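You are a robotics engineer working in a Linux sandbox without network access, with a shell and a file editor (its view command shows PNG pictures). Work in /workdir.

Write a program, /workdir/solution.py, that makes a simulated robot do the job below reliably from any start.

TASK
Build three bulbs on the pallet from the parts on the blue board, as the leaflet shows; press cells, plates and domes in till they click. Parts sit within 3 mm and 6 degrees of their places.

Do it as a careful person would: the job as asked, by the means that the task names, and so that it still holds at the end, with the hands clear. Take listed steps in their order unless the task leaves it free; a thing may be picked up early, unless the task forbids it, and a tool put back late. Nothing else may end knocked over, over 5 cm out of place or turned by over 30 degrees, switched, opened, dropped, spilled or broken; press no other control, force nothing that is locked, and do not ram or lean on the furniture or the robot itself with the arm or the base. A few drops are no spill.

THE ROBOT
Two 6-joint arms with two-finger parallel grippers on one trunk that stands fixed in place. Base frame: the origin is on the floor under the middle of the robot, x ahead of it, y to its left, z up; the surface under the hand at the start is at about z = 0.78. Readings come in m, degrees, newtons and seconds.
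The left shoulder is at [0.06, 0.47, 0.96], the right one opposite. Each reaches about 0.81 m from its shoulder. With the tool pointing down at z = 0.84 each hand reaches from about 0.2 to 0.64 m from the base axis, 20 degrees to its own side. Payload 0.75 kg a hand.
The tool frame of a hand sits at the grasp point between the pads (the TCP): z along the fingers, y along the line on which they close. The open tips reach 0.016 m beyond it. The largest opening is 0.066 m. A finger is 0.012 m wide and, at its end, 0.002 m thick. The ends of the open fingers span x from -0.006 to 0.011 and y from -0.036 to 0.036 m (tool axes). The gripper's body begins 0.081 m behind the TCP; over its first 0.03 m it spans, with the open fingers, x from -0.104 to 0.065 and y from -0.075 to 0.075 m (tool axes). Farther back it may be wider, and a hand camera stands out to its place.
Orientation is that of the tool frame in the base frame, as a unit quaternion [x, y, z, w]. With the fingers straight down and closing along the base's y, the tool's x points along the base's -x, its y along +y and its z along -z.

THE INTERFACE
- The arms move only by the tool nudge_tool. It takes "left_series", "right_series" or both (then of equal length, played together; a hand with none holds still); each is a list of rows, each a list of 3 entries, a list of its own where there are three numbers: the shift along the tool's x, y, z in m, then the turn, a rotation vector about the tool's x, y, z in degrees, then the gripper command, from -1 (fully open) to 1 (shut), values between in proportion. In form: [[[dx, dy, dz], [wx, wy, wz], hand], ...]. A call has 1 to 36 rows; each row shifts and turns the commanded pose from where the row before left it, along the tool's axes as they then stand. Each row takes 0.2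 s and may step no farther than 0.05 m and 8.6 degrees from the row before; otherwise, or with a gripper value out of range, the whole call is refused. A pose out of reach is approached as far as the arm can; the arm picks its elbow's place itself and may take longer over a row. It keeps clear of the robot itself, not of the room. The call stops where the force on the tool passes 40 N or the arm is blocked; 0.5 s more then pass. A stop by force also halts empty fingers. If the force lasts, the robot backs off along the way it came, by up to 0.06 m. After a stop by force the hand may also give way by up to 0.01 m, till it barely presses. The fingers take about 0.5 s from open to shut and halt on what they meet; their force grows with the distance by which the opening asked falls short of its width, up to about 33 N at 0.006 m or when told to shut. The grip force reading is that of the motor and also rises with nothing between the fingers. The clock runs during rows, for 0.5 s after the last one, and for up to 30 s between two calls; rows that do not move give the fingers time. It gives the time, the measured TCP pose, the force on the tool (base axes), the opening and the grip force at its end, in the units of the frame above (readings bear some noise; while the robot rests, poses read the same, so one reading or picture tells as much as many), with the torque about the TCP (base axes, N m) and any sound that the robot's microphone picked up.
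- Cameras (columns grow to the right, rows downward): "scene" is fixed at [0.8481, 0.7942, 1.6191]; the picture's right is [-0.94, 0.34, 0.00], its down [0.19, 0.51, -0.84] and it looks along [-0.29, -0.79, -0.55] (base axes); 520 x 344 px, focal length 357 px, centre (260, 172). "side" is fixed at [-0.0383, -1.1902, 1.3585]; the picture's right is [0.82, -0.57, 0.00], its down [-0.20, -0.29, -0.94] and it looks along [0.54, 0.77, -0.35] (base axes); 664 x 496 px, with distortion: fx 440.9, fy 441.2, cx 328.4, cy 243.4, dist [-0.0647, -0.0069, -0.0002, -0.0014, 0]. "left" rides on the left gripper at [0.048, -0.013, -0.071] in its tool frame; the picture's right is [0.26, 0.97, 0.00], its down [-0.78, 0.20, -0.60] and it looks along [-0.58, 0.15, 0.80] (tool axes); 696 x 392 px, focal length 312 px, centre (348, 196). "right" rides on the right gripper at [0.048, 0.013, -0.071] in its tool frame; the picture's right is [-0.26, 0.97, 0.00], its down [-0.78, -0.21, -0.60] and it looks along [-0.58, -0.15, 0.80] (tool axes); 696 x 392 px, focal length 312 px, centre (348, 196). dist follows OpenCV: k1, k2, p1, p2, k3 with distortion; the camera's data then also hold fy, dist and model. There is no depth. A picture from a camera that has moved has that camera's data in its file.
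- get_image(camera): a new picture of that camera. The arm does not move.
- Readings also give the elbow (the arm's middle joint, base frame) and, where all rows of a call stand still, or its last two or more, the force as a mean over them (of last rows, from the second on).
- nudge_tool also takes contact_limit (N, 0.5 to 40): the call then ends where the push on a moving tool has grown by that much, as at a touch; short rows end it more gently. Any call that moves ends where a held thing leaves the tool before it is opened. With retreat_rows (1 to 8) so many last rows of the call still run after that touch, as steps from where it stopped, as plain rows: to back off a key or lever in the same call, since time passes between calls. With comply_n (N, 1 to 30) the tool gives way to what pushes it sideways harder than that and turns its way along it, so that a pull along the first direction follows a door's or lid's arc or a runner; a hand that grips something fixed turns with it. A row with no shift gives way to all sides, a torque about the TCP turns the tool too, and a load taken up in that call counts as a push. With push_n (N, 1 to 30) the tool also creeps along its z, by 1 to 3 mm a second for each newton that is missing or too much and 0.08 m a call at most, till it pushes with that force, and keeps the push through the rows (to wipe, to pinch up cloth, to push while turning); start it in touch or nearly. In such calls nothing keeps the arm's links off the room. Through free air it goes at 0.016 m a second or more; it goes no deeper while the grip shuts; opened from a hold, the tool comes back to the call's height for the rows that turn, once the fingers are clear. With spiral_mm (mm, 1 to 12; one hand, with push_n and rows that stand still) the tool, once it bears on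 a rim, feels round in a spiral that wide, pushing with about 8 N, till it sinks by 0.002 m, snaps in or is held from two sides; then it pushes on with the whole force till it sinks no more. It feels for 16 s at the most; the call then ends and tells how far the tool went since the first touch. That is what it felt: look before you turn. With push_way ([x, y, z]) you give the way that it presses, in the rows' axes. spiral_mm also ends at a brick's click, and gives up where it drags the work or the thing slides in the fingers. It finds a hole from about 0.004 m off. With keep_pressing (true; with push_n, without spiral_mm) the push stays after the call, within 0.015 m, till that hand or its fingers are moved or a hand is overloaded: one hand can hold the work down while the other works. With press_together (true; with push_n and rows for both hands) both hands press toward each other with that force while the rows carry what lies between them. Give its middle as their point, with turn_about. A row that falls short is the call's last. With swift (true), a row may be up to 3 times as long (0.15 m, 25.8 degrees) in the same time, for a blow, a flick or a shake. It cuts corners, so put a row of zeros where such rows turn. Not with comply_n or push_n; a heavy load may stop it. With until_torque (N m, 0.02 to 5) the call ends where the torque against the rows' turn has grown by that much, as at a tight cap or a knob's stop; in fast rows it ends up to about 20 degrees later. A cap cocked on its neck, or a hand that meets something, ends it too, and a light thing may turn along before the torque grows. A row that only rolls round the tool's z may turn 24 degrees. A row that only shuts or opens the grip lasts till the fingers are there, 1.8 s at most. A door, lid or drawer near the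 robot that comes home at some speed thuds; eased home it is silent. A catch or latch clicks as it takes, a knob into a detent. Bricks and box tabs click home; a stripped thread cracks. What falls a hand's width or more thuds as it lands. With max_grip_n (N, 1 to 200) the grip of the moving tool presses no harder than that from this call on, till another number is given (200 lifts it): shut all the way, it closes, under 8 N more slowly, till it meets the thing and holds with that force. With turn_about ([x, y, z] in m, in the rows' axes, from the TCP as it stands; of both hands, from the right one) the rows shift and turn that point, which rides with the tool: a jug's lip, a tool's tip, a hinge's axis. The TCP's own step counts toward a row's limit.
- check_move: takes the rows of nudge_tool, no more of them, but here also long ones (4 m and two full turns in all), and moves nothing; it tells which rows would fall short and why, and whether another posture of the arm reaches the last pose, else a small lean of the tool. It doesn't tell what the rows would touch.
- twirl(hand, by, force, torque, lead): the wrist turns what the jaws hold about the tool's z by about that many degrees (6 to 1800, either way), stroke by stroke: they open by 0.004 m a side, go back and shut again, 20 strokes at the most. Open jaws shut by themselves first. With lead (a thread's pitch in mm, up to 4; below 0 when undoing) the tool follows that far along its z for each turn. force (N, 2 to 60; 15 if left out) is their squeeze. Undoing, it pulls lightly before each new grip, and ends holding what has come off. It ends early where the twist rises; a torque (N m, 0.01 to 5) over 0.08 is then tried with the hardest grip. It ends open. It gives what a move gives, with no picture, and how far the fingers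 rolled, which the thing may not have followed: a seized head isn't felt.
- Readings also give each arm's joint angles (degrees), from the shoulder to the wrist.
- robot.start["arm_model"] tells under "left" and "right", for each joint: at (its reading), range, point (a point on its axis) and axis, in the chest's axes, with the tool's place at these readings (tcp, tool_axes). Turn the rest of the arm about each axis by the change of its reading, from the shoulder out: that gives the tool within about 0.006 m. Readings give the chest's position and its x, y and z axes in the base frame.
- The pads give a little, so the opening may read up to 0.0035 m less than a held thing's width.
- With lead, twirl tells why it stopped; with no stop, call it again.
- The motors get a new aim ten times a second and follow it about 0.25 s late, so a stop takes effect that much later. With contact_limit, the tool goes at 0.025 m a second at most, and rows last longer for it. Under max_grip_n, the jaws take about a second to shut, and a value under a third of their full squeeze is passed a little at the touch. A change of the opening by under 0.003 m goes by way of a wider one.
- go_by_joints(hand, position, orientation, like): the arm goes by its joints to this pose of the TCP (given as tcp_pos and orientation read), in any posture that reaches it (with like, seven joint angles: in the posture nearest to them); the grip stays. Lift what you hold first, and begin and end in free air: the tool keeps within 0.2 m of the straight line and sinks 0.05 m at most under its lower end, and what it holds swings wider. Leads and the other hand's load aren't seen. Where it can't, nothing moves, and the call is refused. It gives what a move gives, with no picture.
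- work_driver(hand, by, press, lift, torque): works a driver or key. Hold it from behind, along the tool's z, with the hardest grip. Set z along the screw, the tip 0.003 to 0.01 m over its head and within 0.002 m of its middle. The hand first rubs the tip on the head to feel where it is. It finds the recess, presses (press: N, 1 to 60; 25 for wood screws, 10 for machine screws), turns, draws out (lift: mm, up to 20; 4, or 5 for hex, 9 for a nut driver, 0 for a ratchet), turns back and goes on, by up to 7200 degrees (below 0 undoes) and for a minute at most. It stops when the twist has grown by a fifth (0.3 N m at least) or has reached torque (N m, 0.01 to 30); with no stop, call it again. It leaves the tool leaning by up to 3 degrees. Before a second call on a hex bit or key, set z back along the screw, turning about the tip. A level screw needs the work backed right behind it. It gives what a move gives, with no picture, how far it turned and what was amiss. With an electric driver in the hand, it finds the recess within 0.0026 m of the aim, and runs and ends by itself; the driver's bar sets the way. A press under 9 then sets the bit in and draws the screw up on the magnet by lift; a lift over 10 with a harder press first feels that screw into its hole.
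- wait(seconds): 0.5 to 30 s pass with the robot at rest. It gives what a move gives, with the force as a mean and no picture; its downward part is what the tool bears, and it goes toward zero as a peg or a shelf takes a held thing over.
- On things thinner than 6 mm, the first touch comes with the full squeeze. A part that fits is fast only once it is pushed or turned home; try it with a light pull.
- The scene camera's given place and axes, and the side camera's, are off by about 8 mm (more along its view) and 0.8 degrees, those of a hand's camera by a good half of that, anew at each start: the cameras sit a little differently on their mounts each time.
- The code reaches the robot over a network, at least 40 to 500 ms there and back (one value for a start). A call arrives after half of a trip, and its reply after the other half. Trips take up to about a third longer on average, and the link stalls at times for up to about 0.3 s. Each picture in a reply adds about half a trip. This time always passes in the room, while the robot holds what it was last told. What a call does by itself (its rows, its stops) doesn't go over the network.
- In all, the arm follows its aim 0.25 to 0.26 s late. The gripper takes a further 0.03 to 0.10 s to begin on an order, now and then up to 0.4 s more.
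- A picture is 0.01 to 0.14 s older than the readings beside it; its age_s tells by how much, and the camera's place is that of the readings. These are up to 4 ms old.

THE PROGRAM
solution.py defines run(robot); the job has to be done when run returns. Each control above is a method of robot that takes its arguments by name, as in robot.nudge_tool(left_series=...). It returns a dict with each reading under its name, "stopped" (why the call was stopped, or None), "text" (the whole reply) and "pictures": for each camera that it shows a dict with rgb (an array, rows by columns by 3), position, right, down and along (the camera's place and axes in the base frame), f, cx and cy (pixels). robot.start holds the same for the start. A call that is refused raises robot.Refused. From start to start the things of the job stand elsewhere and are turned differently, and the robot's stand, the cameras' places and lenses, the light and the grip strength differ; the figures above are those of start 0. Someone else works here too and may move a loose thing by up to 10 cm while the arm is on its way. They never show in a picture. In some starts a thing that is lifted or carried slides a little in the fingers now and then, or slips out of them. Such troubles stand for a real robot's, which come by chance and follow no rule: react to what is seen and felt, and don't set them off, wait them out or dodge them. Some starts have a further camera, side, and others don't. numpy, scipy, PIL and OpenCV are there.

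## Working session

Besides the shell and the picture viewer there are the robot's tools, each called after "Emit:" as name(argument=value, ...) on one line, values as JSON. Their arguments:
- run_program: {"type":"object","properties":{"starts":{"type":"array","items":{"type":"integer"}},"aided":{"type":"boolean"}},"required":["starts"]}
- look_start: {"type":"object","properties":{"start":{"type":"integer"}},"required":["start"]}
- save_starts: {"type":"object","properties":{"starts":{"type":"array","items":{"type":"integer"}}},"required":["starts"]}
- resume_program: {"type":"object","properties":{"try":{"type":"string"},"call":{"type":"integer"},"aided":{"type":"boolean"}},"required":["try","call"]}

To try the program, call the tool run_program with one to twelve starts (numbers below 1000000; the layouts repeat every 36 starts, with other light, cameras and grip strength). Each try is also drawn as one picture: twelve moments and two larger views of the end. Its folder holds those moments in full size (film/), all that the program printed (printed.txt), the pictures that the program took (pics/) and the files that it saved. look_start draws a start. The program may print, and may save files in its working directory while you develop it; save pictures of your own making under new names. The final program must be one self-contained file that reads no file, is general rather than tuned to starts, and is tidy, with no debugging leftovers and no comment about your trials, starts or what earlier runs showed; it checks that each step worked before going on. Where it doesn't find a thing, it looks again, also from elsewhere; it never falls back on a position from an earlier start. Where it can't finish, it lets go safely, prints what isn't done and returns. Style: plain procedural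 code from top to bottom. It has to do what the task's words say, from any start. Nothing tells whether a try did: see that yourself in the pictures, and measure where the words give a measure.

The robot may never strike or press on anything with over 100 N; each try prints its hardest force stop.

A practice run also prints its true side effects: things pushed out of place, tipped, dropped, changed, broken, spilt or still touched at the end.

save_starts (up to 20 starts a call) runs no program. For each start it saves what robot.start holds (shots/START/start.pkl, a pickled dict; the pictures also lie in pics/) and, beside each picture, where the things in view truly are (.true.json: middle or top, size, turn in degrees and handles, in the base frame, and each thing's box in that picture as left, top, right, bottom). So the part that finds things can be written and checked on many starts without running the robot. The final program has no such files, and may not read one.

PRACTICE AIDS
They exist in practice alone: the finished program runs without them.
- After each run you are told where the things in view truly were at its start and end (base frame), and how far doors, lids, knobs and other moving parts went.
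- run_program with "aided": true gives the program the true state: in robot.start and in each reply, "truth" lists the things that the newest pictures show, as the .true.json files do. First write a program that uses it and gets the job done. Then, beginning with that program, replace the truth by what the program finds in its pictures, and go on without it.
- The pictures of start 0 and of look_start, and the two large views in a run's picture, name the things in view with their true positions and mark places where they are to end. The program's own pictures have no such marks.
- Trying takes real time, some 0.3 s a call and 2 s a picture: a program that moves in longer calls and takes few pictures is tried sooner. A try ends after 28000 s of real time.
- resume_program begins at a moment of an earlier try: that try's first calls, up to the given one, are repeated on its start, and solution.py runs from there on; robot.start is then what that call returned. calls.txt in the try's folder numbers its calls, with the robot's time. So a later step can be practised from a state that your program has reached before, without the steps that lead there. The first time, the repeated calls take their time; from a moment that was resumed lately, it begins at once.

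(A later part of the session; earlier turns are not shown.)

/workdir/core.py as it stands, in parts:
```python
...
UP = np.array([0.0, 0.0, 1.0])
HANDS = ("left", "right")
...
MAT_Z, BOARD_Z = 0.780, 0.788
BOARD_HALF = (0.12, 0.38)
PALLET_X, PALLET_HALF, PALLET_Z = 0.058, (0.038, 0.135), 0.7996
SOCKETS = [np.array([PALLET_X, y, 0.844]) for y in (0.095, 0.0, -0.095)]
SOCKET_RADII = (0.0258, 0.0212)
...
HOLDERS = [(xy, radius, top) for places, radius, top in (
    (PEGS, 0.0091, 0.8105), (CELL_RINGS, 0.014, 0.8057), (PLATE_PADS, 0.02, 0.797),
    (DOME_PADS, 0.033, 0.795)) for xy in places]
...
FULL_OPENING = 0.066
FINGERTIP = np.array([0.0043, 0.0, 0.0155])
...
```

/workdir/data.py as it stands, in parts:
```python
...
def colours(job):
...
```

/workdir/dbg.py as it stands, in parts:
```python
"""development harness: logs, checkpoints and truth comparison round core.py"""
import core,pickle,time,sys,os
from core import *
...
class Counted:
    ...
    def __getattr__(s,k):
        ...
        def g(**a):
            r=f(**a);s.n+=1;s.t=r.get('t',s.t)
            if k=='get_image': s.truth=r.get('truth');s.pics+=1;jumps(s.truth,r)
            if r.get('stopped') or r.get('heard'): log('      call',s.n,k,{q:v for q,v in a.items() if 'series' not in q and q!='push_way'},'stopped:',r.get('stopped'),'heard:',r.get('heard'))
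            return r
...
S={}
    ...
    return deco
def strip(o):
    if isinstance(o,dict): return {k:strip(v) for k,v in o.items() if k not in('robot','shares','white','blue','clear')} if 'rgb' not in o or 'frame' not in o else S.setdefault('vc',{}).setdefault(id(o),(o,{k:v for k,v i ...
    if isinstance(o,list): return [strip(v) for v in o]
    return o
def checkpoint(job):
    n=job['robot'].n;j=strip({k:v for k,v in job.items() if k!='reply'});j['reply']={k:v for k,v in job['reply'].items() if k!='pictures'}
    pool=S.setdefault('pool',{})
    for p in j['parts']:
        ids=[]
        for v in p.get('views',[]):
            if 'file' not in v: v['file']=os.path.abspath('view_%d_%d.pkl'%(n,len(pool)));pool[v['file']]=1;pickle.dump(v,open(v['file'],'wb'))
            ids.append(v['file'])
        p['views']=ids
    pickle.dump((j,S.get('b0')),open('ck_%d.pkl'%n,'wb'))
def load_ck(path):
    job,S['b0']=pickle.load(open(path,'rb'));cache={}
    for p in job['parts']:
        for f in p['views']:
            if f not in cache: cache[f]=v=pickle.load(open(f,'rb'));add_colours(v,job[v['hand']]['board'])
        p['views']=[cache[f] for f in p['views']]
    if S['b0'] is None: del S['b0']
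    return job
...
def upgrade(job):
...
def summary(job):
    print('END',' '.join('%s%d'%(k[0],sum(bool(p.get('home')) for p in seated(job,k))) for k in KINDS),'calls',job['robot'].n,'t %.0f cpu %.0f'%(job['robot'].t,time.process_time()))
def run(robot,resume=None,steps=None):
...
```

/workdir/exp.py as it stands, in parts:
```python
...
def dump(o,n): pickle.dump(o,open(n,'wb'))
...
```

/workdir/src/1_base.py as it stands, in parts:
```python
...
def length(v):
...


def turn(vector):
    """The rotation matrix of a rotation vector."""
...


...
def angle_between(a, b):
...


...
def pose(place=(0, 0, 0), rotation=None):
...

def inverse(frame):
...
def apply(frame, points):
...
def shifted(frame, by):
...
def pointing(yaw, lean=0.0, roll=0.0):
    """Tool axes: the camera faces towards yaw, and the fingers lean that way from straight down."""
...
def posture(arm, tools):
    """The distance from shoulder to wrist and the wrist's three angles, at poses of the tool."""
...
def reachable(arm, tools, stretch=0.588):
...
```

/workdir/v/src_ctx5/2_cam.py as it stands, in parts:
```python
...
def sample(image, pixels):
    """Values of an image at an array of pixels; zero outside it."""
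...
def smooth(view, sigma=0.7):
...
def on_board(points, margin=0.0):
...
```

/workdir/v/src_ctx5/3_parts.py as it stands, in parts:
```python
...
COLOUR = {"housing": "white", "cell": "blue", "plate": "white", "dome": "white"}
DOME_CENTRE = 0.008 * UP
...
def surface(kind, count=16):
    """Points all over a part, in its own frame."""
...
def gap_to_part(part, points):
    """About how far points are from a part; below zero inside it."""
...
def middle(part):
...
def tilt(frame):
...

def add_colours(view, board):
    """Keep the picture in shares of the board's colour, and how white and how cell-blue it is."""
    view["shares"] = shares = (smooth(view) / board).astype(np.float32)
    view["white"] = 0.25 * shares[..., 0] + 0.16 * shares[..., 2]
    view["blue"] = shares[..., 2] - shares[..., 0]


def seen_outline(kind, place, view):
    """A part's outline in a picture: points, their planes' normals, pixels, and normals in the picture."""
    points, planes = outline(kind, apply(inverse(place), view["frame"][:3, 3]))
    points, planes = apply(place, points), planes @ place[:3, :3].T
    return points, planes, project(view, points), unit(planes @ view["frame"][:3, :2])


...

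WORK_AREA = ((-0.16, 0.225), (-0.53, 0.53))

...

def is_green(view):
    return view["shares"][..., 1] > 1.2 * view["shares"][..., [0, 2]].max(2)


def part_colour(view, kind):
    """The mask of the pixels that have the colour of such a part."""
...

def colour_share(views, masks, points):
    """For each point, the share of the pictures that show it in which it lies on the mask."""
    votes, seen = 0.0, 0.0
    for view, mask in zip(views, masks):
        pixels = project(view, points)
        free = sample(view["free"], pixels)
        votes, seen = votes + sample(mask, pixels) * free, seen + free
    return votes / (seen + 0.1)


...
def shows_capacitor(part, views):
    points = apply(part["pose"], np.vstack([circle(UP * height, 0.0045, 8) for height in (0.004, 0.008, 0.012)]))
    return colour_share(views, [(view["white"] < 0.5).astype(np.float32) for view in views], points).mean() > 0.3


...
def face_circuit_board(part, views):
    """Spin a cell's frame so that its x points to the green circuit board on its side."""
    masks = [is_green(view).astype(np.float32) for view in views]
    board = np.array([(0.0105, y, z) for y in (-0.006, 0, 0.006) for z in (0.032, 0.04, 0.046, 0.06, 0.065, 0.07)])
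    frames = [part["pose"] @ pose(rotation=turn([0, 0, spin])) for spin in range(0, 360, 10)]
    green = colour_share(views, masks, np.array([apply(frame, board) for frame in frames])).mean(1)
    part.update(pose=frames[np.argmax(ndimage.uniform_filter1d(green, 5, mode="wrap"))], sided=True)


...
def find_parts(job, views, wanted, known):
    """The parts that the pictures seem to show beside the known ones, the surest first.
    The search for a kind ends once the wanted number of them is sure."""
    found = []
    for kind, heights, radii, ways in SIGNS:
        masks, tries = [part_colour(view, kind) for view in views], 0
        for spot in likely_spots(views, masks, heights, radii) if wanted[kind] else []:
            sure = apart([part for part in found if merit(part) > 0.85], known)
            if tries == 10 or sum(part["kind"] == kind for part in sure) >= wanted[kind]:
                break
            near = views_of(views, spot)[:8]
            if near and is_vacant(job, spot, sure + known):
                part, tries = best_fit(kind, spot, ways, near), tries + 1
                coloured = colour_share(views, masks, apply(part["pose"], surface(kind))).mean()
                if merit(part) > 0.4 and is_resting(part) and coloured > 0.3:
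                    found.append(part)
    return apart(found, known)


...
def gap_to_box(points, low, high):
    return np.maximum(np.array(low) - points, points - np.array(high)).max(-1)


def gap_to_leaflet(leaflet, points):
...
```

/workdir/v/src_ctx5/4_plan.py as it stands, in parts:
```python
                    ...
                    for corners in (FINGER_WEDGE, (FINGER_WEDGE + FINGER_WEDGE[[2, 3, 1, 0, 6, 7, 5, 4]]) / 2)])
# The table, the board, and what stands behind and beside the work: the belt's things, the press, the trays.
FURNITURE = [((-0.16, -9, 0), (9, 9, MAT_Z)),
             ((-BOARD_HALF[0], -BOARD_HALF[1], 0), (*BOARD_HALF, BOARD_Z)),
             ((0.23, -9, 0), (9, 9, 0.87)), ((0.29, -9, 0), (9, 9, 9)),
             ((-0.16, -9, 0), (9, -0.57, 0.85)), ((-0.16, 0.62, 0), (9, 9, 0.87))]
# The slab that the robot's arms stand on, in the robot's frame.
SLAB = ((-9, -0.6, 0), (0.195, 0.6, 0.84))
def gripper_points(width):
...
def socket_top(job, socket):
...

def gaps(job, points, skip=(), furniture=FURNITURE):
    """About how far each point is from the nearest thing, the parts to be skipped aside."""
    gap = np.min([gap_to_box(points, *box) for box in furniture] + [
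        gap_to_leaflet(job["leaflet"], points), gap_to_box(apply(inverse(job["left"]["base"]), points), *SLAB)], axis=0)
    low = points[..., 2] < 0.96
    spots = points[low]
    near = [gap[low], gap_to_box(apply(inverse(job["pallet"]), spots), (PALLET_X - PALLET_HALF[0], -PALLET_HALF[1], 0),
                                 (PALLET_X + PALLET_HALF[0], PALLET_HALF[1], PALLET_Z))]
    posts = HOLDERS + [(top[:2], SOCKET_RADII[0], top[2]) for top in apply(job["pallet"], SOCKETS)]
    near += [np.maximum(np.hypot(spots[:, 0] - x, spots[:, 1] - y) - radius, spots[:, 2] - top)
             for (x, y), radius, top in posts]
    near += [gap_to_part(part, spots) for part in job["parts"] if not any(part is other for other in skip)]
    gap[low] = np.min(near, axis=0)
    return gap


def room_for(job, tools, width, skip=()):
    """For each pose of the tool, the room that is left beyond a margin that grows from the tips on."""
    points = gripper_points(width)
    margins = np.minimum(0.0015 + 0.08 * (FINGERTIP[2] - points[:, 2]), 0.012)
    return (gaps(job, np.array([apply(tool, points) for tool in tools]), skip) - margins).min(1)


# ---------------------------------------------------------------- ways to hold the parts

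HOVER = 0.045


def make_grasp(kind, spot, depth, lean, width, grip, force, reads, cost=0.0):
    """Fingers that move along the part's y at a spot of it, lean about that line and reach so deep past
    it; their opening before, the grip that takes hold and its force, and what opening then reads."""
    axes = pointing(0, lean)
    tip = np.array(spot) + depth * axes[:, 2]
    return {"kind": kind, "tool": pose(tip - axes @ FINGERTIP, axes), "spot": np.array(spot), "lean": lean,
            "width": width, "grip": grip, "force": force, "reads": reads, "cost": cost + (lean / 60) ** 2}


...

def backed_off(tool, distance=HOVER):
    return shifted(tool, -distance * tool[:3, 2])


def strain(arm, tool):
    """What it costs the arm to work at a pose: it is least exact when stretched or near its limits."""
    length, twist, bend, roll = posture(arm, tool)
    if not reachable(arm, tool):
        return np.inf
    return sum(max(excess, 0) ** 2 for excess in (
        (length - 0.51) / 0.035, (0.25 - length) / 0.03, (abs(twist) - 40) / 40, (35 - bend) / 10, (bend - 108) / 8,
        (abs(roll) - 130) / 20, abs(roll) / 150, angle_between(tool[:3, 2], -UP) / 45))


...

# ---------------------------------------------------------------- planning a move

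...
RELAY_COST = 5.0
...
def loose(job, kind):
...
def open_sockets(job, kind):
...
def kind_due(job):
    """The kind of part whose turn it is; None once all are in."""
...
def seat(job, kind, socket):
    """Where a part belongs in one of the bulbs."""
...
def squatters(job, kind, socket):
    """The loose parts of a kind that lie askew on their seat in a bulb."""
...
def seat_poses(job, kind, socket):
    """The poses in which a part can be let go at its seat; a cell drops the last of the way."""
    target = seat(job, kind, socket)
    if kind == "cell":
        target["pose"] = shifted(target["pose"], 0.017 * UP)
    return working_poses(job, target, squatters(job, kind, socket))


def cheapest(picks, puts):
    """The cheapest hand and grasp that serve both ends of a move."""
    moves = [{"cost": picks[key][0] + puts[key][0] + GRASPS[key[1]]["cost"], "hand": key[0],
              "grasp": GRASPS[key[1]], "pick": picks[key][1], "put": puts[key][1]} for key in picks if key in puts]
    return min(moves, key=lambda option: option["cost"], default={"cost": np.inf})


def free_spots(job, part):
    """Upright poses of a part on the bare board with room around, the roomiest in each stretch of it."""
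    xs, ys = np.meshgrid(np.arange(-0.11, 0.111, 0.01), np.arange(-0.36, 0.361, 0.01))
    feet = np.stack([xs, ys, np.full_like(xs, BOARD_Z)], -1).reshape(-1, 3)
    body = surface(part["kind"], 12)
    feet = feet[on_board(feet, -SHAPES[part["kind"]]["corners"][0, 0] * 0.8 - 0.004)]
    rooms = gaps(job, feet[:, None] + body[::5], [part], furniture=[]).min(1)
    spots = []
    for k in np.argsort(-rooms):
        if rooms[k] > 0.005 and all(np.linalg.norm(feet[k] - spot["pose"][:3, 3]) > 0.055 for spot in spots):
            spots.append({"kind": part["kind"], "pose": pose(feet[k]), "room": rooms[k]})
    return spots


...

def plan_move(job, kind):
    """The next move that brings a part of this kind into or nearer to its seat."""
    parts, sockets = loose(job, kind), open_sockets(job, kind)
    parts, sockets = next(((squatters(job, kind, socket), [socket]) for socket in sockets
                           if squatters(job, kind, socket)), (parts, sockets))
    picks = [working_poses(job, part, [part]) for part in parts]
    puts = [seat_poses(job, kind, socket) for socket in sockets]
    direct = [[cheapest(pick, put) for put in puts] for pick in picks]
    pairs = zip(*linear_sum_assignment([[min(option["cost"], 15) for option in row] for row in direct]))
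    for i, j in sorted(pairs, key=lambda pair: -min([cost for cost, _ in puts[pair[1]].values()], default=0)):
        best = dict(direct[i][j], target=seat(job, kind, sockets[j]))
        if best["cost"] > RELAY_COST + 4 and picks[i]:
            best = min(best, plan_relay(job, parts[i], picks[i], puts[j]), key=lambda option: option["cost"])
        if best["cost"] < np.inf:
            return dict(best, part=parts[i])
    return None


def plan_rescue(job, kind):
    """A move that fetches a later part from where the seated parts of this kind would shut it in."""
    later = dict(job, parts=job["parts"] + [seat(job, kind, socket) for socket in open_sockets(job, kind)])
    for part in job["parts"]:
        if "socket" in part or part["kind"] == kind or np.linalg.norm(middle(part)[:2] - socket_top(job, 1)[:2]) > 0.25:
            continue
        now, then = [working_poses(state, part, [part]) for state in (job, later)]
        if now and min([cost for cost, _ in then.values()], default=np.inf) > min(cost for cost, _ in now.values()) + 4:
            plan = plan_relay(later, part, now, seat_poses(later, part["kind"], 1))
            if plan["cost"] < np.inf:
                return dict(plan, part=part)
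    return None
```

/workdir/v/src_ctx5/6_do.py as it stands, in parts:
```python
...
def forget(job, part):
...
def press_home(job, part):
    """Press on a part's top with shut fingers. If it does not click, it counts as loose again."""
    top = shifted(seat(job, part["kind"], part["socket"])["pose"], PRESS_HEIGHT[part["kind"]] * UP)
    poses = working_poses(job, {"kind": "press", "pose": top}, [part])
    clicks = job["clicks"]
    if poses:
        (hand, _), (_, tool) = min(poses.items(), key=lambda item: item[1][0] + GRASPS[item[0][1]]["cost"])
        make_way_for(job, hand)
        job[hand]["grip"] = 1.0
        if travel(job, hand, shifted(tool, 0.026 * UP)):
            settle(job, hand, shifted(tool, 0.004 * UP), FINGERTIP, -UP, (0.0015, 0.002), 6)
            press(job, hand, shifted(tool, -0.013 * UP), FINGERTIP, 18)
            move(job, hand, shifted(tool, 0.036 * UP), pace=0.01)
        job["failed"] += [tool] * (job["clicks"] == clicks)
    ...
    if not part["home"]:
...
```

```bash
cd /workdir; python3 - <<'E'
p='/workdir/src/4_plan.py';s=open(p).read()
a=s.index('# The table, the board');b=s.index('# The slab')
s=s[:a]+'''# The table, the board, and what stands behind and beside the work: the belt's things, the press, the trays.
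FURNITURE = np.array([((-0.16, -9, 0), (9, 9, MAT_Z)),
                      ((-BOARD_HALF[0], -BOARD_HALF[1], 0), (*BOARD_HALF, BOARD_Z)),
                      ((0.315, -9, 0), (9, 9, 0.9)), ((0.22, -9, 0), (9, -0.22, 0.87)), ((0.29, -9, 0), (9, -0.1, 9)),
                      ((-0.16, -9, 0), (9, -0.57, 0.85)), ((-0.16, 0.62, 0), (9, 9, 0.87))])
'''+s[b:]
a=s.index('def gaps');b=s.index('# ---------------------------------------------------------------- ways to hold')
s=s[:a]+'''def gaps(job, points, skip=(), furniture=FURNITURE):
    """About how far each point is from the nearest thing, the parts to be skipped aside."""
    gap = np.min([gap_to_box(points, *box) for box in furniture] + [
        gap_to_leaflet(job["leaflet"], points), gap_to_box(apply(inverse(job["left"]["base"]), points), *SLAB)], axis=0)
    low = points[..., 2] < 0.96
    if low.any():
        spots = points[low]
        bounds = spots.min(0) - 0.09, spots.max(0) + 0.09
        near = [gap[low], gap_to_box(apply(inverse(job["pallet"]) @ pose(), spots) - [PALLET_X, 0, 0],
                                     (-PALLET_HALF[0], -PALLET_HALF[1], 0), (*PALLET_HALF, PALLET_Z))]
        posts = HOLDERS + [(top[:2], SOCKET_RADII[0], top[2]) for top in apply(job["pallet"], SOCKETS)]
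        near += [np.maximum(np.hypot(spots[:, 0] - x, spots[:, 1] - y) - radius, spots[:, 2] - top)
                 for (x, y), radius, top in posts if bounds[0][0] < x < bounds[1][0] and bounds[0][1] < y < bounds[1][1]]
        near += [gap_to_part(part, spots) for part in job["parts"]
                 if not any(part is other for other in skip) and gap_to_box(middle(part), *bounds) < 0]
        gap[low] = np.min(near, axis=0)
    return gap


def room_for(job, tool, width, skip):
    """The room that is left at a pose of the tool and on the way to it, beyond a margin that grows from the tips on."""
    points = gripper_points(width)
    margins = np.minimum(0.0015 + 0.08 * (FINGERTIP[2] - points[:, 2]), 0.012)
    return (gaps(job, apply(tool, [points, points - 0.02 * UP]), skip) - margins).min()


'''.replace(' @ pose(), spots',', spots')+s[b:]
a=s.index('def make_grasp');b=s.index('def backed_off')
s=s[:a]+'''def make_grasp(kind, spot, depth, lean, widths, grip, force, reads):
    """Fingers that move along the part's y at a spot of it, lean about that line and reach so deep past it;
    their openings before and after, the grip that takes hold and its force, and what opening then reads."""
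    axes = pointing(0, lean)
    tip = np.array(spot) + depth * axes[:, 2]
    return {"kind": kind, "tool": pose(tip - axes @ FINGERTIP, axes), "spot": np.array(spot), "lean": lean,
            "width": widths[0], "release": widths[1], "grip": grip, "force": force, "reads": reads}


# A housing is held by fingers spread inside its mouth, or by its neck; a plate by its capacitor.
GRASPS = ([make_grasp("housing", (0.00032 * lean, 0, 0.053), 0, lean, (0.002, 0.002), -1, 200, (0.026, 0.06))
           for lean in (-20, -10, 0, 10, 20, 30)]
          + [make_grasp("housing", (0, 0, 0.042), 0.002, lean, (0.064, 0.064), 1, 20, (0.033, 0.056))
             for lean in (-90, -75, -65, 65, 75, 90)]
          + [make_grasp("cell", (0, 0, 0.06), 0.003, lean, (0.04, 0.032), 1, 200, (0.015, 0.027))
             for lean in (-90, -75, -60, -45, -30, -15, 0, 15, 30, 45, 60, 75, 90)]
          + [make_grasp("plate", (0, 0, 0.0088), 0.003, lean, (0.026, 0.026), 1, 200, (0.007, 0.013))
             for lean in (-30, -15, 0, 15, 30, 45)]
          + [make_grasp("dome", DOME_CENTRE, -0.008, lean, (FULL_OPENING, FULL_OPENING), 1, 15, (0.052, 0.0652))
             for lean in (-30, -15, 0, 15, 30, 45)]
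          + [make_grasp("press", (0, 0, 0.004 * abs(np.sin(np.radians(lean)))), 0, lean, (0, 0), 1, 200, ())
             for lean in (-30, -15, 0, 15, 30, 42, 52)])
SPINS = np.array([pose(rotation=turn([0, 0, spin])) for spin in range(0, 360, 10)])


'''+s[b:]
a=s.index('def strain');b=s.index('# ---------------------------------------------------------------- planning a move')
s=s[:a]+'''def strain(arm, tools):
    """What it costs the arm to work at poses: it is least exact when stretched or near its limits."""
    reach, twist, bend, roll = posture(arm, tools)
    excesses = np.array([(reach - 0.51) / 0.035, (0.25 - reach) / 0.03, (abs(twist) - 40) / 40, (35 - bend) / 10,
                         (bend - 108) / 8, (abs(roll) - 130) / 20, abs(roll) / 150,
                         angle_between(tools[..., :3, 2], -UP) / 45])
    return np.where(reachable(arm, tools), (np.maximum(excesses, 0) ** 2).sum(0), np.inf)


def awkwardness(job, part, grasp, tools):
    """What speaks against a grasp at its spins round a part: one finger lower than the other, a finger on
    a cell's circuit board, spreading in a housing that can slide away, and failures there before."""
    cost = (grasp["lean"] / 90) ** 2 + 6 * tools[:, 2, 1] ** 2 + np.where(tools[:, 2, 2] < -0.15, 0, np.inf)
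    if part.get("sided"):
        cost += 3 * SPINS[:, 1, 0] ** 2
    if grasp["grip"] < 0 and tilt(part["pose"]) > 45:
        cost += 8
    for failed in job["failed"]:
        cost += 3 * ((length(tools[:, :3, 3] - failed[:3, 3]) < 0.02) & (abs(tools[:, :3, 1] @ failed[:3, 1]) > 0.9))
    return cost


def working_poses(job, part, skip, width="width"):
    """For each hand and grasp, the cheapest pose of the tool at a part that can be reached,
    left again and is clear of everything: {(hand, number of the grasp): (cost, pose)}."""
    best = {}
    for number, grasp in enumerate(GRASPS):
        for hand in HANDS if grasp["kind"] == part["kind"] else ():
            tools = part["pose"] @ SPINS @ grasp["tool"]
            costs = strain(job[hand], tools) + awkwardness(job, part, grasp, tools)
            costs[~reachable(job[hand], shifted(tools, 0.03 * UP), stretch=0.597)] = np.inf
            least = 20
            for k in np.argsort(costs):
                if costs[k] >= least:
                    break
                room = room_for(job, tools[k], grasp[width], skip)
                cost = costs[k] + 4 * max(1 - room / 0.006, 0) ** 2
                if room > 0 and cost < least:
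                    least, best[hand, number] = cost, (cost, tools[k])
    return best


'''+s[b:]
s=s.replace('''    return working_poses(job, target, squatters(job, kind, socket))''','''    return working_poses(job, target, squatters(job, kind, socket), "release")''')
s=s.replace('''picks[key][0] + puts[key][0] + GRASPS[key[1]]["cost"], "hand": key[0],
              "grasp": GRASPS[key[1]], "pick": picks[key][1], "put": puts[key][1]} for key in picks if key in puts]''','''picks[key][0] + puts[key][0], "hand": key[0], "grasp": GRASPS[key[1]],
              "pick": picks[key][1], "put": puts[key][1]} for key in picks if key in puts]''')
a=s.index('def free_spots');b=s.index('def plan_move')
s=s[:a]+'''def free_spots(job, part, attitude, spacing):
    """Poses of a part in this attitude on the bare board with room around, the roomiest in each stretch of it."""
    kind = part["kind"]
    body = apply(attitude, np.r_[surface(kind, 32), surface(kind, 32) * [0.5, 0.5, 1]][::3])
    base = body[body[:, 2] < body[:, 2].min() + 0.002]
    xs, ys = np.meshgrid(np.arange(-0.12, 0.121, 0.01), np.arange(-0.36, 0.361, 0.012))
    places = np.stack([xs, ys, np.full_like(xs, BOARD_Z - min(body[:, 2].min(), 0))], -1).reshape(-1, 3)
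    places = places[on_board(places[:, None] + base, -0.012).all(1)]
    places = places[gaps(job, places[:, None] + body[::40], [part], furniture=[]).min(1) > 0.005]
    rooms = gaps(job, places[:, None] + body, [part], furniture=[]).min(1)
    spots = []
    for k in np.argsort(-rooms):
        if rooms[k] > 0.005 and all(length(places[k] - spot["pose"][:3, 3]) > spacing for spot in spots):
            spots.append({"kind": kind, "pose": shifted(attitude, places[k]), "room": rooms[k]})
    return spots


def plan_relay(job, part, picks, puts):
    """The cheapest move to a free spot from which the part can go on to its seat. A cell that
    lies may be laid down again, turned another way."""
    spots = free_spots(job, part, np.eye(4), 0.055)
    if part["kind"] == "cell" and tilt(part["pose"]) > 30:
        for yaw in range(0, 360, 30):
            spots += free_spots(job, part, pose(rotation=turn([0, 0, yaw]) @ turn([0, 92, 0])), 0.12)
    best = {"cost": np.inf}
    for spot in spots:
        there = working_poses(job, spot, [part])
        first = cheapest(picks, there)
        cost = first["cost"] + cheapest(there, puts)["cost"] + 3 * max(1 - spot["room"] / 0.015, 0) + RELAY_COST
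        if cost < best["cost"]:
            best = dict(first, cost=cost, target=spot)
    return best


'''+s[b:]
s=s.replace('''    later = dict(job, parts=job["parts"] + [seat(job, kind, socket) for socket in open_sockets(job, kind)])
    for part in job["parts"]:
        if "socket" in part or part["kind"] == kind or np.linalg.norm(middle(part)[:2] - socket_top(job, 1)[:2]) > 0.25:
            continue
''','''    others = [part for part in job["parts"] if "socket" in part or part["kind"] != kind]
    later = dict(job, parts=others + [seat(job, kind, socket) for socket in open_sockets(job, kind)])
    for part in others:
        if "socket" in part or length(middle(part) - socket_top(job, 1)) > 0.25:
            continue
''')
s=s.replace('''plan = plan_relay(later, part, now, seat_poses(later, part["kind"], 1))''','''plan = plan_relay(dict(later, parts=later["parts"] + loose(job, kind)), part, now,
                              seat_poses(later, part["kind"], 1))''')
open(p,'w').write(s)
p='/workdir/src/3_parts.py';s=open(p).read()
s=s.replace('''    return np.maximum(np.array(low) - points, points - np.array(high)).max(-1)''','''    beyond = [np.maximum(low[k] - points[..., k], points[..., k] - high[k]) for k in range(3)]
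    return np.maximum(np.maximum(beyond[0], beyond[1]), beyond[2])''')
s=s.replace('WORK_AREA = ((-0.16, 0.225), (-0.53, 0.53))','WORK_AREA = ((-0.16, 0.29), (-0.55, 0.56))')
a=s.index('def add_colours');b=s.index('def seen_outline')
s=s[:a]+'''def add_colours(view, board):
    """Keep how white and how cell-blue a picture is, measured by the board's colour, and the masks
    of what is white, of what is green and of what has one of a cell's colours."""
    red, green, blue = np.moveaxis((smooth(view) / board).astype(np.float32), 2, 0)
    view.update(white=0.25 * red + 0.16 * blue, blue=blue - red)
    is_green = green > 1.2 * np.maximum(red, blue)
    view["masks"] = {"white": (view["white"] > 0.42) & (blue < 0.72 * red), "green": is_green,
                     "blue": ((red < 0.6 * blue) | is_green) & (np.maximum(green, blue) > 0.3)}


'''+s[b:]
a=s.index('def is_green');b=s.index('def colour_share')
s=s[:a]+s[b:]
s=s.replace('''        votes, seen = votes + sample(mask, pixels) * free, seen + free''','''        votes, seen = votes + sample(mask.view(np.uint8), pixels) * free, seen + free''')
s=s.replace('[(view["white"] < 0.5).astype(np.float32) for view in views]','[view["white"] < 0.5 for view in views]')
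s=s.replace('masks = [is_green(view).astype(np.float32) for view in views]','masks = [view["masks"]["green"] for view in views]')
s=s.replace('masks, tries = [part_colour(view, kind) for view in views], 0','masks, tries = [view["masks"][COLOUR[kind]] for view in views], 0')
open(p,'w').write(s)
p='/workdir/src/6_do.py';s=open(p).read()
s=s.replace('key=lambda item: item[1][0] + GRASPS[item[0][1]]["cost"])','key=lambda item: item[1][0])')
open(p,'w').write(s)
p='/workdir/dbg.py';s=open(p).read()
a=s.index('def strip');b=s.index('def load_ck')
s=s[:a]+'''def checkpoint(job):
    n=job['robot'].n;j={k:v for k,v in job.items() if k not in('reply','robot')};j['reply']={k:v for k,v in job['reply'].items() if k!='pictures'}
    j['parts']=[dict(p) for p in job['parts']]
    for p in j['parts']:
        ids=[]
        for v in p.get('views',[]):
            if 'file' not in v:
                S['nv']=S.get('nv',0)+1;v['file']=os.path.abspath('view_%d_%d.pkl'%(n,S['nv']))
                pickle.dump({k:x for k,x in v.items() if k not in('masks','white','blue','clear')},open(v['file'],'wb'))
            ids.append(v['file'])
        p['views']=ids
    pickle.dump((j,S.get('b0')),open('ck_%d.pkl'%n,'wb'))
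'''+s[b:]
s=s.replace("def load_ck(path):","def load_ck(path,views=True):").replace("    for p in job['parts']:\n        for f in p['views']:","    for p in job['parts']:\n        if not views: p['views']=[]\n        for f in p['views']:")
s=s.replace("            r=f(**a);s.n+=1;","            if s.n>=S.get('cap',800): raise SystemError('call cap')\n            r=f(**a);s.n+=1;")
s=s.replace("'t %.0f cpu %.0f'%(job['robot'].t,time.process_time()))","'t %.0f cpu %.0f'%(job['robot'].t,time.process_time()),'MB',resource.getrusage(resource.RUSAGE_SELF).ru_maxrss//1024)").replace("import core,pickle,time,sys,os","import core,pickle,time,sys,os,resource")
open(p,'w').write(s)
E
./build.sh; for d in runs/02[3-9]_* runs/03*; do s=${d##*start}; f=$(ls $d/ck_*.pkl 2>/dev/null | sed 's/.*ck_//;s/.pkl//' | sort -n | head -1); [ -n "$f" ] && [ $f -lt 70 ] && echo "$((s%36)) $d $f"; done | sort -n; cat data.py
```

```text
0 runs/024_start0 44
0 runs/026_start0 44
1 runs/031_start73 44
3 runs/031_start75 44
3 runs/034_start111 48
4 runs/034_start112 48
6 runs/031_start78 42
6 runs/034_start114 48
7 runs/031_start79 40
7 runs/034_start115 48
8 runs/031_start80 40
8 runs/034_start116 48
9 runs/024_start9 44
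11 runs/034_start119 48
12 runs/031_start84 44
12 runs/034_start120 48
14 runs/031_start86 42
14 runs/034_start122 48
22 runs/034_start130 48
24 runs/031_start96 44
24 runs/034_start132 48
26 runs/031_start98 44
26 runs/034_start134 48
27 runs/031_start99 42
29 runs/031_start101 40
31 runs/031_start103 44
from exp import *
import geo,glob
STARTS=[37,38,39,40,41,42,62,63,65,67]
NAMES={'white housing':'housing','wired cell':'cell','light plate':'plate','opal dome':'dome'}
def truths(lists):
    b0=np.array([t for L in lists if L for t in L if t['name']=='blue kit board'][0]['centre'][:2]+[0]);out=[]
    for L in lists:
        for t in L or []:
            c=np.array(t['centre'])-b0 if 'centre' in t else None
            if c is not None and not any(o['name']==t['name'] and np.linalg.norm(o['c']-c)<.012 for o in out): out.append(dict(t,c=c,kind=NAMES.get(t['name'])))
    return out
def load(s):
    job,L=pickle.load(open(f'/workdir/runs/023_start{s}/survey.pkl','rb'));return job,truths(L)
def colours(job):
    for h in HANDS:
        V=[v for v in job['survey'] if v['hand']==h];b=job[h]['board']=board_colour(V)
        for v in V: add_colours(v,b)
def draw(v,parts,s=3,crop=None,r=.055):
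    im=cv2.resize(v['rgb'],None,fx=s,fy=s,interpolation=cv2.INTER_CUBIC)
    for p in parts:
        P,_=outline(p['kind'],apply(inverse(p['pose']),v['frame'][:3,3]))
        for u in (project(v,apply(p['pose'],P))+.5)*s-.5: cv2.circle(im,tuple(int(round(a)) for a in u),1,(255,0,0),-1)
    if crop is not None:
        u=project(v,crop)*s;R=int(r*v['f']/((crop-v['frame'][:3,3])@v['frame'][:3,2])*s)
        im=cv2.resize(cv2.getRectSubPix(im,(2*R,2*R),(float(u[0]),float(u[1]))),(340,340),interpolation=cv2.INTER_AREA)
    return im
def from_truth(t,V):
    k=t['kind'];best=None;m=SHAPES[k]['middle'] if k!='cell' else UP*.037
    VV=views_of(V,t['c'])
    for a in (np.arange(0,360,30) if t['tilt']>3 else [0]):
        R=turn([0,0,a])@turn([0,t['tilt'],0]);p=fit_part(k,pose(t['c']-R@m,R),VV,(8,5,3,2,2))
        if best is None or p['support']>best['support']: best=p
    return best,VV
```

```bash
cd /workdir; cat > pl.py <<'E'
"""offline: plan whole jobs with perfect execution. pl.py RUN_start:ck ..."""
import sys,time
from off import *
from multiprocessing import Pool
def simulate(job,name):
    o=['== %s'%name];t0=time.process_time();l=[]
    for it in range(30):
        k=kind_due(job)
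        if k is None: break
        m=plan_rescue(job,k) or (plan_move(job,k) if loose(job,k) else None)
        if not m: l.append('NONE(%s %s)'%(k,[((middle(p)[:2]*1000).round(),int(tilt(p['pose']))) for p in loose(job,k)]));break
        g=m['grasp'];T=m['target']
        l.append('%s%s%s%s>%s L%d c%.0f'%(g['kind'][0].upper(),m['hand'][0],'n' if g['width']==.064 else '',' t%d'%tilt(m['part']['pose']) if tilt(m['part']['pose'])>25 else '',T.get('socket','(%d,%d%s)'%(*(T['pose'][:2,3]*1000),' lying' if tilt(T['pose'])>45 else '')),g['lean'],m['cost']))
        forget(job,m['part']);new=dict(T,home=True,views=[])
        if m['part'].get('sided') and 'socket' not in T: new.update(pose=m['put']@inverse(m['pick'])@m['part']['pose'],sided=True)
        job['parts'].append(new)
    return '%s %.0fs: '%(name,time.process_time()-t0)+' | '.join(l)
def one(a):
    r,n=a.split(':');job=dbg.load_ck('/workdir/runs/%s/ck_%s.pkl'%(r,n),False);dbg.upgrade(job)
    return simulate(job,'%2d %s'%(int(r.split('start')[1])%36,r))
if __name__=='__main__':
    cv2.setNumThreads(1)
    for o in Pool(2).imap(one,sys.argv[1:]): print(o,flush=True)
E
export OMP_NUM_THREADS=1 OPENBLAS_NUM_THREADS=1; time python3 pl.py 026_start0:44 031_start73:44 034_start111:48 034_start112:48 034_start114:48 034_start115:48 034_start116:48 034_start119:48 034_start120:48 034_start122:48 034_start130:48 034_start132:48 034_start134:48 031_start99:42 031_start101:40 031_start103:44
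```

```text
 0 026_start0 14s: Hl>0 L30 c3 | Hr>1 L30 c5 | Hl>(-20,132) L20 c6 | Hr>2 L10 c0 | Cr>0 L30 c3 | Cr>1 L15 c2 | Cr>2 L0 c0 | Pr>0 L15 c1 | Pr>1 L0 c0 | Pr>2 L0 c0 | Dr>0 L15 c1 | Dr>1 L0 c0 | Dr>2 L0 c0
 1 031_start73 14s: Hl>0 L20 c1 | Hl>1 L30 c3 | Hln t65>(-30,-83) L65 c16 | Hr>2 L0 c0 | Cl>0 L15 c1 | Cr>1 L30 c2 | Cr>2 L15 c1 | Pl>0 L30 c2 | Pr>1 L15 c0 | Pr>2 L0 c0 | Dr>0 L30 c2 | Dr>1 L15 c1 | Dr>2 L0 c0
 3 034_start111 27s: Hl>1 L30 c2 | Hl>0 L20 c1 | Hl>(-90,12) L10 c6 | Hr>2 L0 c0 | Cr t42>(0,-311) L-60 c12 | Cr>1 L15 c1 | Cl>0 L15 c1 | Cr>2 L0 c1 | Pr>1 L15 c1 | Pl>0 L15 c1 | Pr>2 L0 c0 | Dr>1 L15 c1 | Dr>0 L30 c2 | Dr>2 L0 c0
 4 034_start112 19s: Cr t41>(0,-348) L-60 c13 | Hl>0 L30 c3 | Hln t73>(19,180) L65 c12 | Hr>2 L20 c1 | Hrn t73>1 L75 c11 | Cr>0 L30 c2 | Cr>1 L30 c2 | Cr>2 L0 c0 | Pr>0 L15 c1 | Pr>1 L0 c0 | Pr>2 L0 c0 | Dr>0 L15 c0 | Dr>1 L0 c0 | Dr>2 L0 c0
 6 034_start114 4s: Hl>0 L30 c3 | Hr>2 L20 c6 | Hr>1 L30 c2 | Cl>0 L30 c4 | Cr>1 L30 c7 | NONE(cell [(array([174.0, 252.0]), 92)])
 7 034_start115 12s: Hl>0 L30 c6 | Hl>(-20,84) L30 c8 | Hr>1 L30 c1 | Hl>(-20,84) L30 c8 | Hr>2 L30 c1 | Cl>0 L30 c6 | Cr>1 L30 c5 | Cr>2 L15 c1 | Pr>0 L45 c5 | Pr>1 L30 c1 | Pr>2 L15 c1 | Dr>0 L45 c3 | Dr>1 L30 c2 | Dr>2 L15 c0
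 8 034_start116 14s: Hl>0 L30 c2 | Hl>(-20,0) L30 c11 | Hl>(-10,120) L20 c13 | Hr>1 L30 c6 | Hr>2 L20 c1 | Cl>0 L30 c3 | Cr>1 L30 c3 | Cr>2 L30 c5 | Pl>0 L30 c3 | Pr>1 L30 c2 | Pr>2 L15 c2 | Dr>0 L45 c5 | Dr>1 L30 c2 | Dr>2 L-30 c1
11 034_start119 10s: Hr>0 L30 c5 | Hr>1 L20 c0 | Hl>(-90,240) L20 c6 | Hr>2 L20 c0 | Cr>0 L30 c2 | Cr>1 L30 c4 | Cl>(-90,240) L45 c12 | Cr>2 L15 c3 | Pr>0 L15 c1 | Pr>1 L15 c0 | Pr>2 L0 c0 | Dr>0 L30 c1 | Dr>1 L15 c0 | Dr>2 L0 c0
12 034_start120 10s: Hl>0 L30 c3 | Hl>(-20,144) L20 c6 | Hr>1 L10 c0 | Hln t72>(-20,84) L65 c11 | Hr>2 L0 c0 | Cl>0 L30 c4 | Cr>1 L15 c2 | Cr>2 L15 c2 | Pr>0 L15 c1 | Pr>1 L0 c0 | Pr>2 L-15 c0 | Dr>0 L15 c1 | Dr>1 L0 c0 | Dr>2 L0 c0
14 034_start122 10s: Hr>0 L30 c3 | Hl>(-80,240) L10 c7 | Hr>1 L30 c1 | Hl>(-80,240) L30 c11 | Hr>2 L30 c1 | Cr>0 L30 c2 | Cr>1 L15 c1 | Cr>2 L0 c1 | Pr>0 L30 c1 | Pr>1 L15 c1 | Pr>2 L0 c0 | Dr>0 L30 c1 | Dr>1 L15 c0 | Dr>2 L0 c0
22 034_start130 9s: Hln t73>1 L65 c5 | Hl>0 L20 c1 | Hr>2 L20 c1 | Cl>1 L30 c3 | Cl>0 L15 c1 | Cl>(-90,84) L0 c7 | Cr>2 L15 c1 | Pr>1 L15 c1 | Pl>0 L15 c2 | Pr>2 L0 c0 | Dr>1 L15 c1 | Dr>0 L30 c2 | Dr>2 L0 c0
24 034_start132 23s: Hl>0 L30 c3 | Hr>2 L-20 c9 | Hl>(-20,144) L20 c6 | Hr>1 L10 c0 | Cr t47>(-90,-275) L-60 c16 | Cr>0 L15 c1 | Cr>2 L-15 c2 | Cr>1 L0 c0 | Pr>0 L15 c1 | Pr>1 L0 c0 | Pr>2 L0 c0 | Dr>0 L15 c1 | Dr>1 L0 c0 | Dr>2 L0 c0
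26 034_start134 42s: Hln t80>0 L65 c6 | Hr>1 L30 c2 | Hl>(-20,84) L30 c6 | Hr>2 L0 c0 | Cr>1 L15 c1 | Cr>2 L0 c0 | NONE(cell [(array([-60.0, 431.0]), 92)])
27 031_start99 19s: Cr t40>(-90,-179) L75 c17 | Hln t72>0 L65 c7 | Hl>(-20,144) L30 c11 | Hr>1 L30 c1 | Hl>(-90,240) L0 c8 | Hr>2 L30 c3 | Cl>(-30,144) L30 c9 | Cr>0 L30 c4 | Cr>1 L15 c1 | Cr>2 L15 c1 | Pr>0 L30 c2 | Pr>1 L15 c2 | Pr>2 L15 c1 | Dr>0 L30 c2 | Dr>1 L15 c1 | Dr>2 L15 c0
29 031_start101 22s: Hl>(-20,144) L30 c11 | Hl>(-90,24) L30 c17 | Hr>0 L30 c2 | Hr>1 L30 c3 | Hr>2 L10 c0 | Cl>(-90,240) L0 c9 | Cl t85>(-30,144) L-45 c13 | Cr>0 L30 c4 | Cr>1 L30 c5 | Cr>2 L15 c1 | Pr>0 L30 c2 | Pr>1 L15 c1 | Pr>2 L15 c1 | Dr>0 L30 c1 | Dr>1 L15 c1 | Dr>2 L15 c1
31 031_start103 9s: Hl>0 L30 c5 | Hr>1 L30 c3 | Hln t72>(-20,84) L65 c11 | Hr>2 L10 c0 | Cr>0 L30 c2 | Cr>1 L15 c1 | Cr>2 L0 c1 | Pr>0 L30 c1 | Pr>1 L-15 c1 | Pr>2 L0 c0 | Dr>0 L30 c1 | Dr>1 L15 c0 | Dr>2 L0 c0
real	2m15.394s
user	4m11.829s
sys	0m6.026s
```

```bash
cd /workdir; cat > t.py <<'E'
from off import *
for r,n in (('034_start114',224),('034_start134',224)):
    job=dbg.load_ck('/workdir/runs/%s/ck_%d.pkl'%(r,n),False)
    c=loose(job,'cell')[0];print(r,'foot',c['pose'][:3,3]*1000,'axis',c['pose'][:3,2]*100,'pcb',c['pose'][:3,0]*100,'shoulder',apply(job['left']['base'],job['left']['shoulder'])*1000,'leaflet',job['leaflet'][:3,3]*1000)
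    print('picks',{(k[0],GRASPS[k[1]]['lean']):round(float(v[0]),1) for k,v in working_poses(job,c,[c]).items()})
    for g in GRASPS:
        if g['kind']!='cell': continue
        tools=c['pose']@SPINS@g['tool'];P=np.array(posture(job['left'],tools)).T
        for k in range(36):
            if abs(tools[k,2,1])<.4 and tools[k,2,2]<-.3:
                print('  lean',g['lean'],'roll %.0f'%np.degrees(np.arcsin(tools[k,2,1])),'down %.0f'%angle_between(tools[k,:3,2],-UP),P[k]*[1000,1,1,1],'strain %.1f awk %.1f'%(strain(job['left'],tools[k]),awkwardness(job,c,g,tools)[k]),'room %.1f'%(room_for(job,tools[k],.04,[c])*1000)) if reachable(job['left'],tools[k],.61) else 0
E
python3 t.py
```

```text
034_start114 foot [187.9 281.4 792.8] axis [-41.2 -91.0  -3.8] pcb [ 77.9 -37.4  50.3] shoulder [-314.9  595.1  960.1] leaflet [156.0  -1.3 780.0]
picks {}
  lean -90 roll -10 down 10 [ 588.0    5.3   70.6 -107.8] strain 5.5 awk 3.8 room -18.6
  lean -90 roll -20 down 20 [ 553.2   10.4   50.4 -112.6] strain 2.3 awk 4.6 room -7.5
  lean -75 roll -10 down 20 [ 606.5   19.7   89.8 -112.3] strain inf awk 3.5 room -18.4
  lean -75 roll -20 down 26 [ 573.8   26.5   63.6 -125.1] strain 4.4 awk 4.3 room -8.4
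  lean -60 roll -20 down 38 [ 601.2   37.8   82.9 -126.9] strain inf awk 4.1 room -12.4
  lean 60 roll 20 down 38 [605.9  37.5  88.5  56.7] strain inf awk 4.1 room -28.6
  lean 75 roll 10 down 20 [609.8  19.7  89.8  67.0] strain inf awk 3.5 room -19.6
  lean 75 roll 20 down 26 [577.7  26.4  64.7  54.7] strain 4.2 awk 4.3 room -12.0
  lean 90 roll 10 down 10 [590.5   5.4  71.6  71.5] strain inf awk 3.8 room -20.9
  lean 90 roll 20 down 20 [555.8  10.6  51.1  66.5] strain 2.1 awk 4.6 room -6.3
034_start134 foot [-54.4 398.7 792.3] axis [-16.2  98.6  -4.9] pcb [92.3 16.9 34.5] shoulder [-277.6  650.3  960.1] leaflet [156.0   0.0 780.0]
picks {('left', -90): 4.0, ('left', 90): 4.6}
  lean -90 roll 20 down 20 [241.6  45.9  20.8  -7.4] strain 2.3 awk 4.7 room -19.5
  lean -90 roll 10 down 11 [264.6  13.8  24.8  29.3] strain 1.1 awk 4.1 room -6.0
  lean -90 roll 0 down 3 [290.5  -3.4  33.9  50.0] strain 0.1 awk 3.6 room 4.4
  lean -90 roll -10 down 10 [318.1 -11.8  44.4  60.9] strain 0.2 awk 3.4 room 0.8
  lean -90 roll -20 down 20 [346.0 -16.3  55.0  67.2] strain 0.4 awk 3.4 room -2.8
  lean -75 roll 0 down 18 [255.7 -36.2  25.3  88.6] strain 1.4 awk 3.3 room -1.7
  lean -75 roll -10 down 20 [285.8 -34.4  37.8  87.6] strain 0.5 awk 3.1 room -0.3
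  lean -75 roll -20 down 26 [315.8 -33.4  49.3  86.7] strain 0.7 awk 3.1 room -3.8
  lean -60 roll 10 down 34 [ 200.4 -100.6   24.9  162.1] strain 10.4 awk 3.5 room -17.8
  lean -60 roll 0 down 33 [229.8 -74.5  31.1 135.3] strain 2.8 awk 3.1 room -7.3
  lean -60 roll -10 down 34 [259.7 -60.4  39.9 119.8] strain 1.5 awk 2.9 room -1.1
  lean -60 roll -20 down 38 [289.4 -52.7  49.4 110.0] strain 1.3 awk 2.9 room -4.6
  lean -45 roll 0 down 48 [217.9 -90.5  46.3 162.5] strain 7.7 awk 2.9 room -14.0
  lean -45 roll -10 down 49 [244.1 -78.0  50.0 145.7] strain 3.7 awk 2.7 room -4.7
  lean -45 roll -20 down 51 [270.1 -68.9  55.5 132.2] strain 2.6 awk 2.7 room -12.6
  lean -30 roll 20 down 65 [ 190.6 -108.8   66.9 -150.2] strain 11.0 awk 3.8 room -37.9
  lean -30 roll -10 down 63 [241.8 -85.6  63.5 163.4] strain 7.3 awk 2.5 room -39.8
  lean -30 roll -20 down 65 [261.0 -79.2  65.8 150.0] strain 5.0 awk 2.6 room -41.7
  lean 30 roll -20 down 65 [ 195.7 -108.0   67.0   31.0] strain 8.3 awk 3.8 room -62.9
  lean 30 roll -10 down 63 [ 209.5 -100.5   63.9   15.2] strain 6.1 awk 3.2 room -60.1
  lean 30 roll -0 down 63 [225.5 -92.7  62.8  -0.2] strain 4.4 awk 2.8 room -55.6
  lean 30 roll 10 down 63 [242.8 -85.5  63.5 -14.7] strain 3.3 awk 2.5 room -59.9
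  lean 30 roll 20 down 65 [260.6 -79.1  65.6 -28.1] strain 3.1 awk 2.6 room -62.8
  lean 45 roll -10 down 49 [ 193.3 -106.1   46.4    4.7] strain 7.5 awk 3.3 room -50.7
  lean 45 roll -0 down 48 [217.6 -90.7  46.6 -15.1] strain 3.9 awk 2.9 room -51.6
  lean 45 roll 10 down 49 [242.8 -78.2  50.0 -32.1] strain 2.2 awk 2.7 room -52.4
  lean 45 roll 20 down 51 [268.0 -68.9  55.3 -45.8] strain 1.9 awk 2.7 room -52.9
  lean 60 roll -10 down 34 [ 197.8 -101.8   25.9  -14.6] strain 6.8 awk 3.5 room -24.8
  lean 60 roll -0 down 33 [226.9 -75.6  31.3 -41.7] strain 2.1 awk 3.1 room -26.7
  lean 60 roll 10 down 34 [256.5 -60.9  39.8 -57.9] strain 1.0 awk 2.9 room -30.2
  lean 60 roll 20 down 38 [285.9 -52.7  49.1 -68.1] strain 1.0 awk 2.9 room -31.6
  lean 75 roll -0 down 18 [251.0 -37.5  25.0 -88.5] strain 1.5 awk 3.3 room -4.3
  lean 75 roll 10 down 20 [281.2 -34.7  37.4 -90.5] strain 0.6 awk 3.1 room -2.0
  lean 75 roll 20 down 26 [311.3 -33.2  49.0 -91.9] strain 0.7 awk 3.1 room -4.1
  lean 90 roll -10 down 11 [ 258.2   13.8   24.1 -149.4] strain 3.2 awk 4.1 room -6.4
  lean 90 roll -0 down 3 [ 284.8   -3.5   33.4 -128.5] strain 0.8 awk 3.6 room 4.8
  lean 90 roll 10 down 10 [ 312.8  -11.7   44.0 -117.8] strain 0.7 awk 3.4 room 1.2
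  lean 90 roll 20 down 20 [ 341.2  -16.0   54.7 -111.8] strain 0.8 awk 3.4 room -2.4
```

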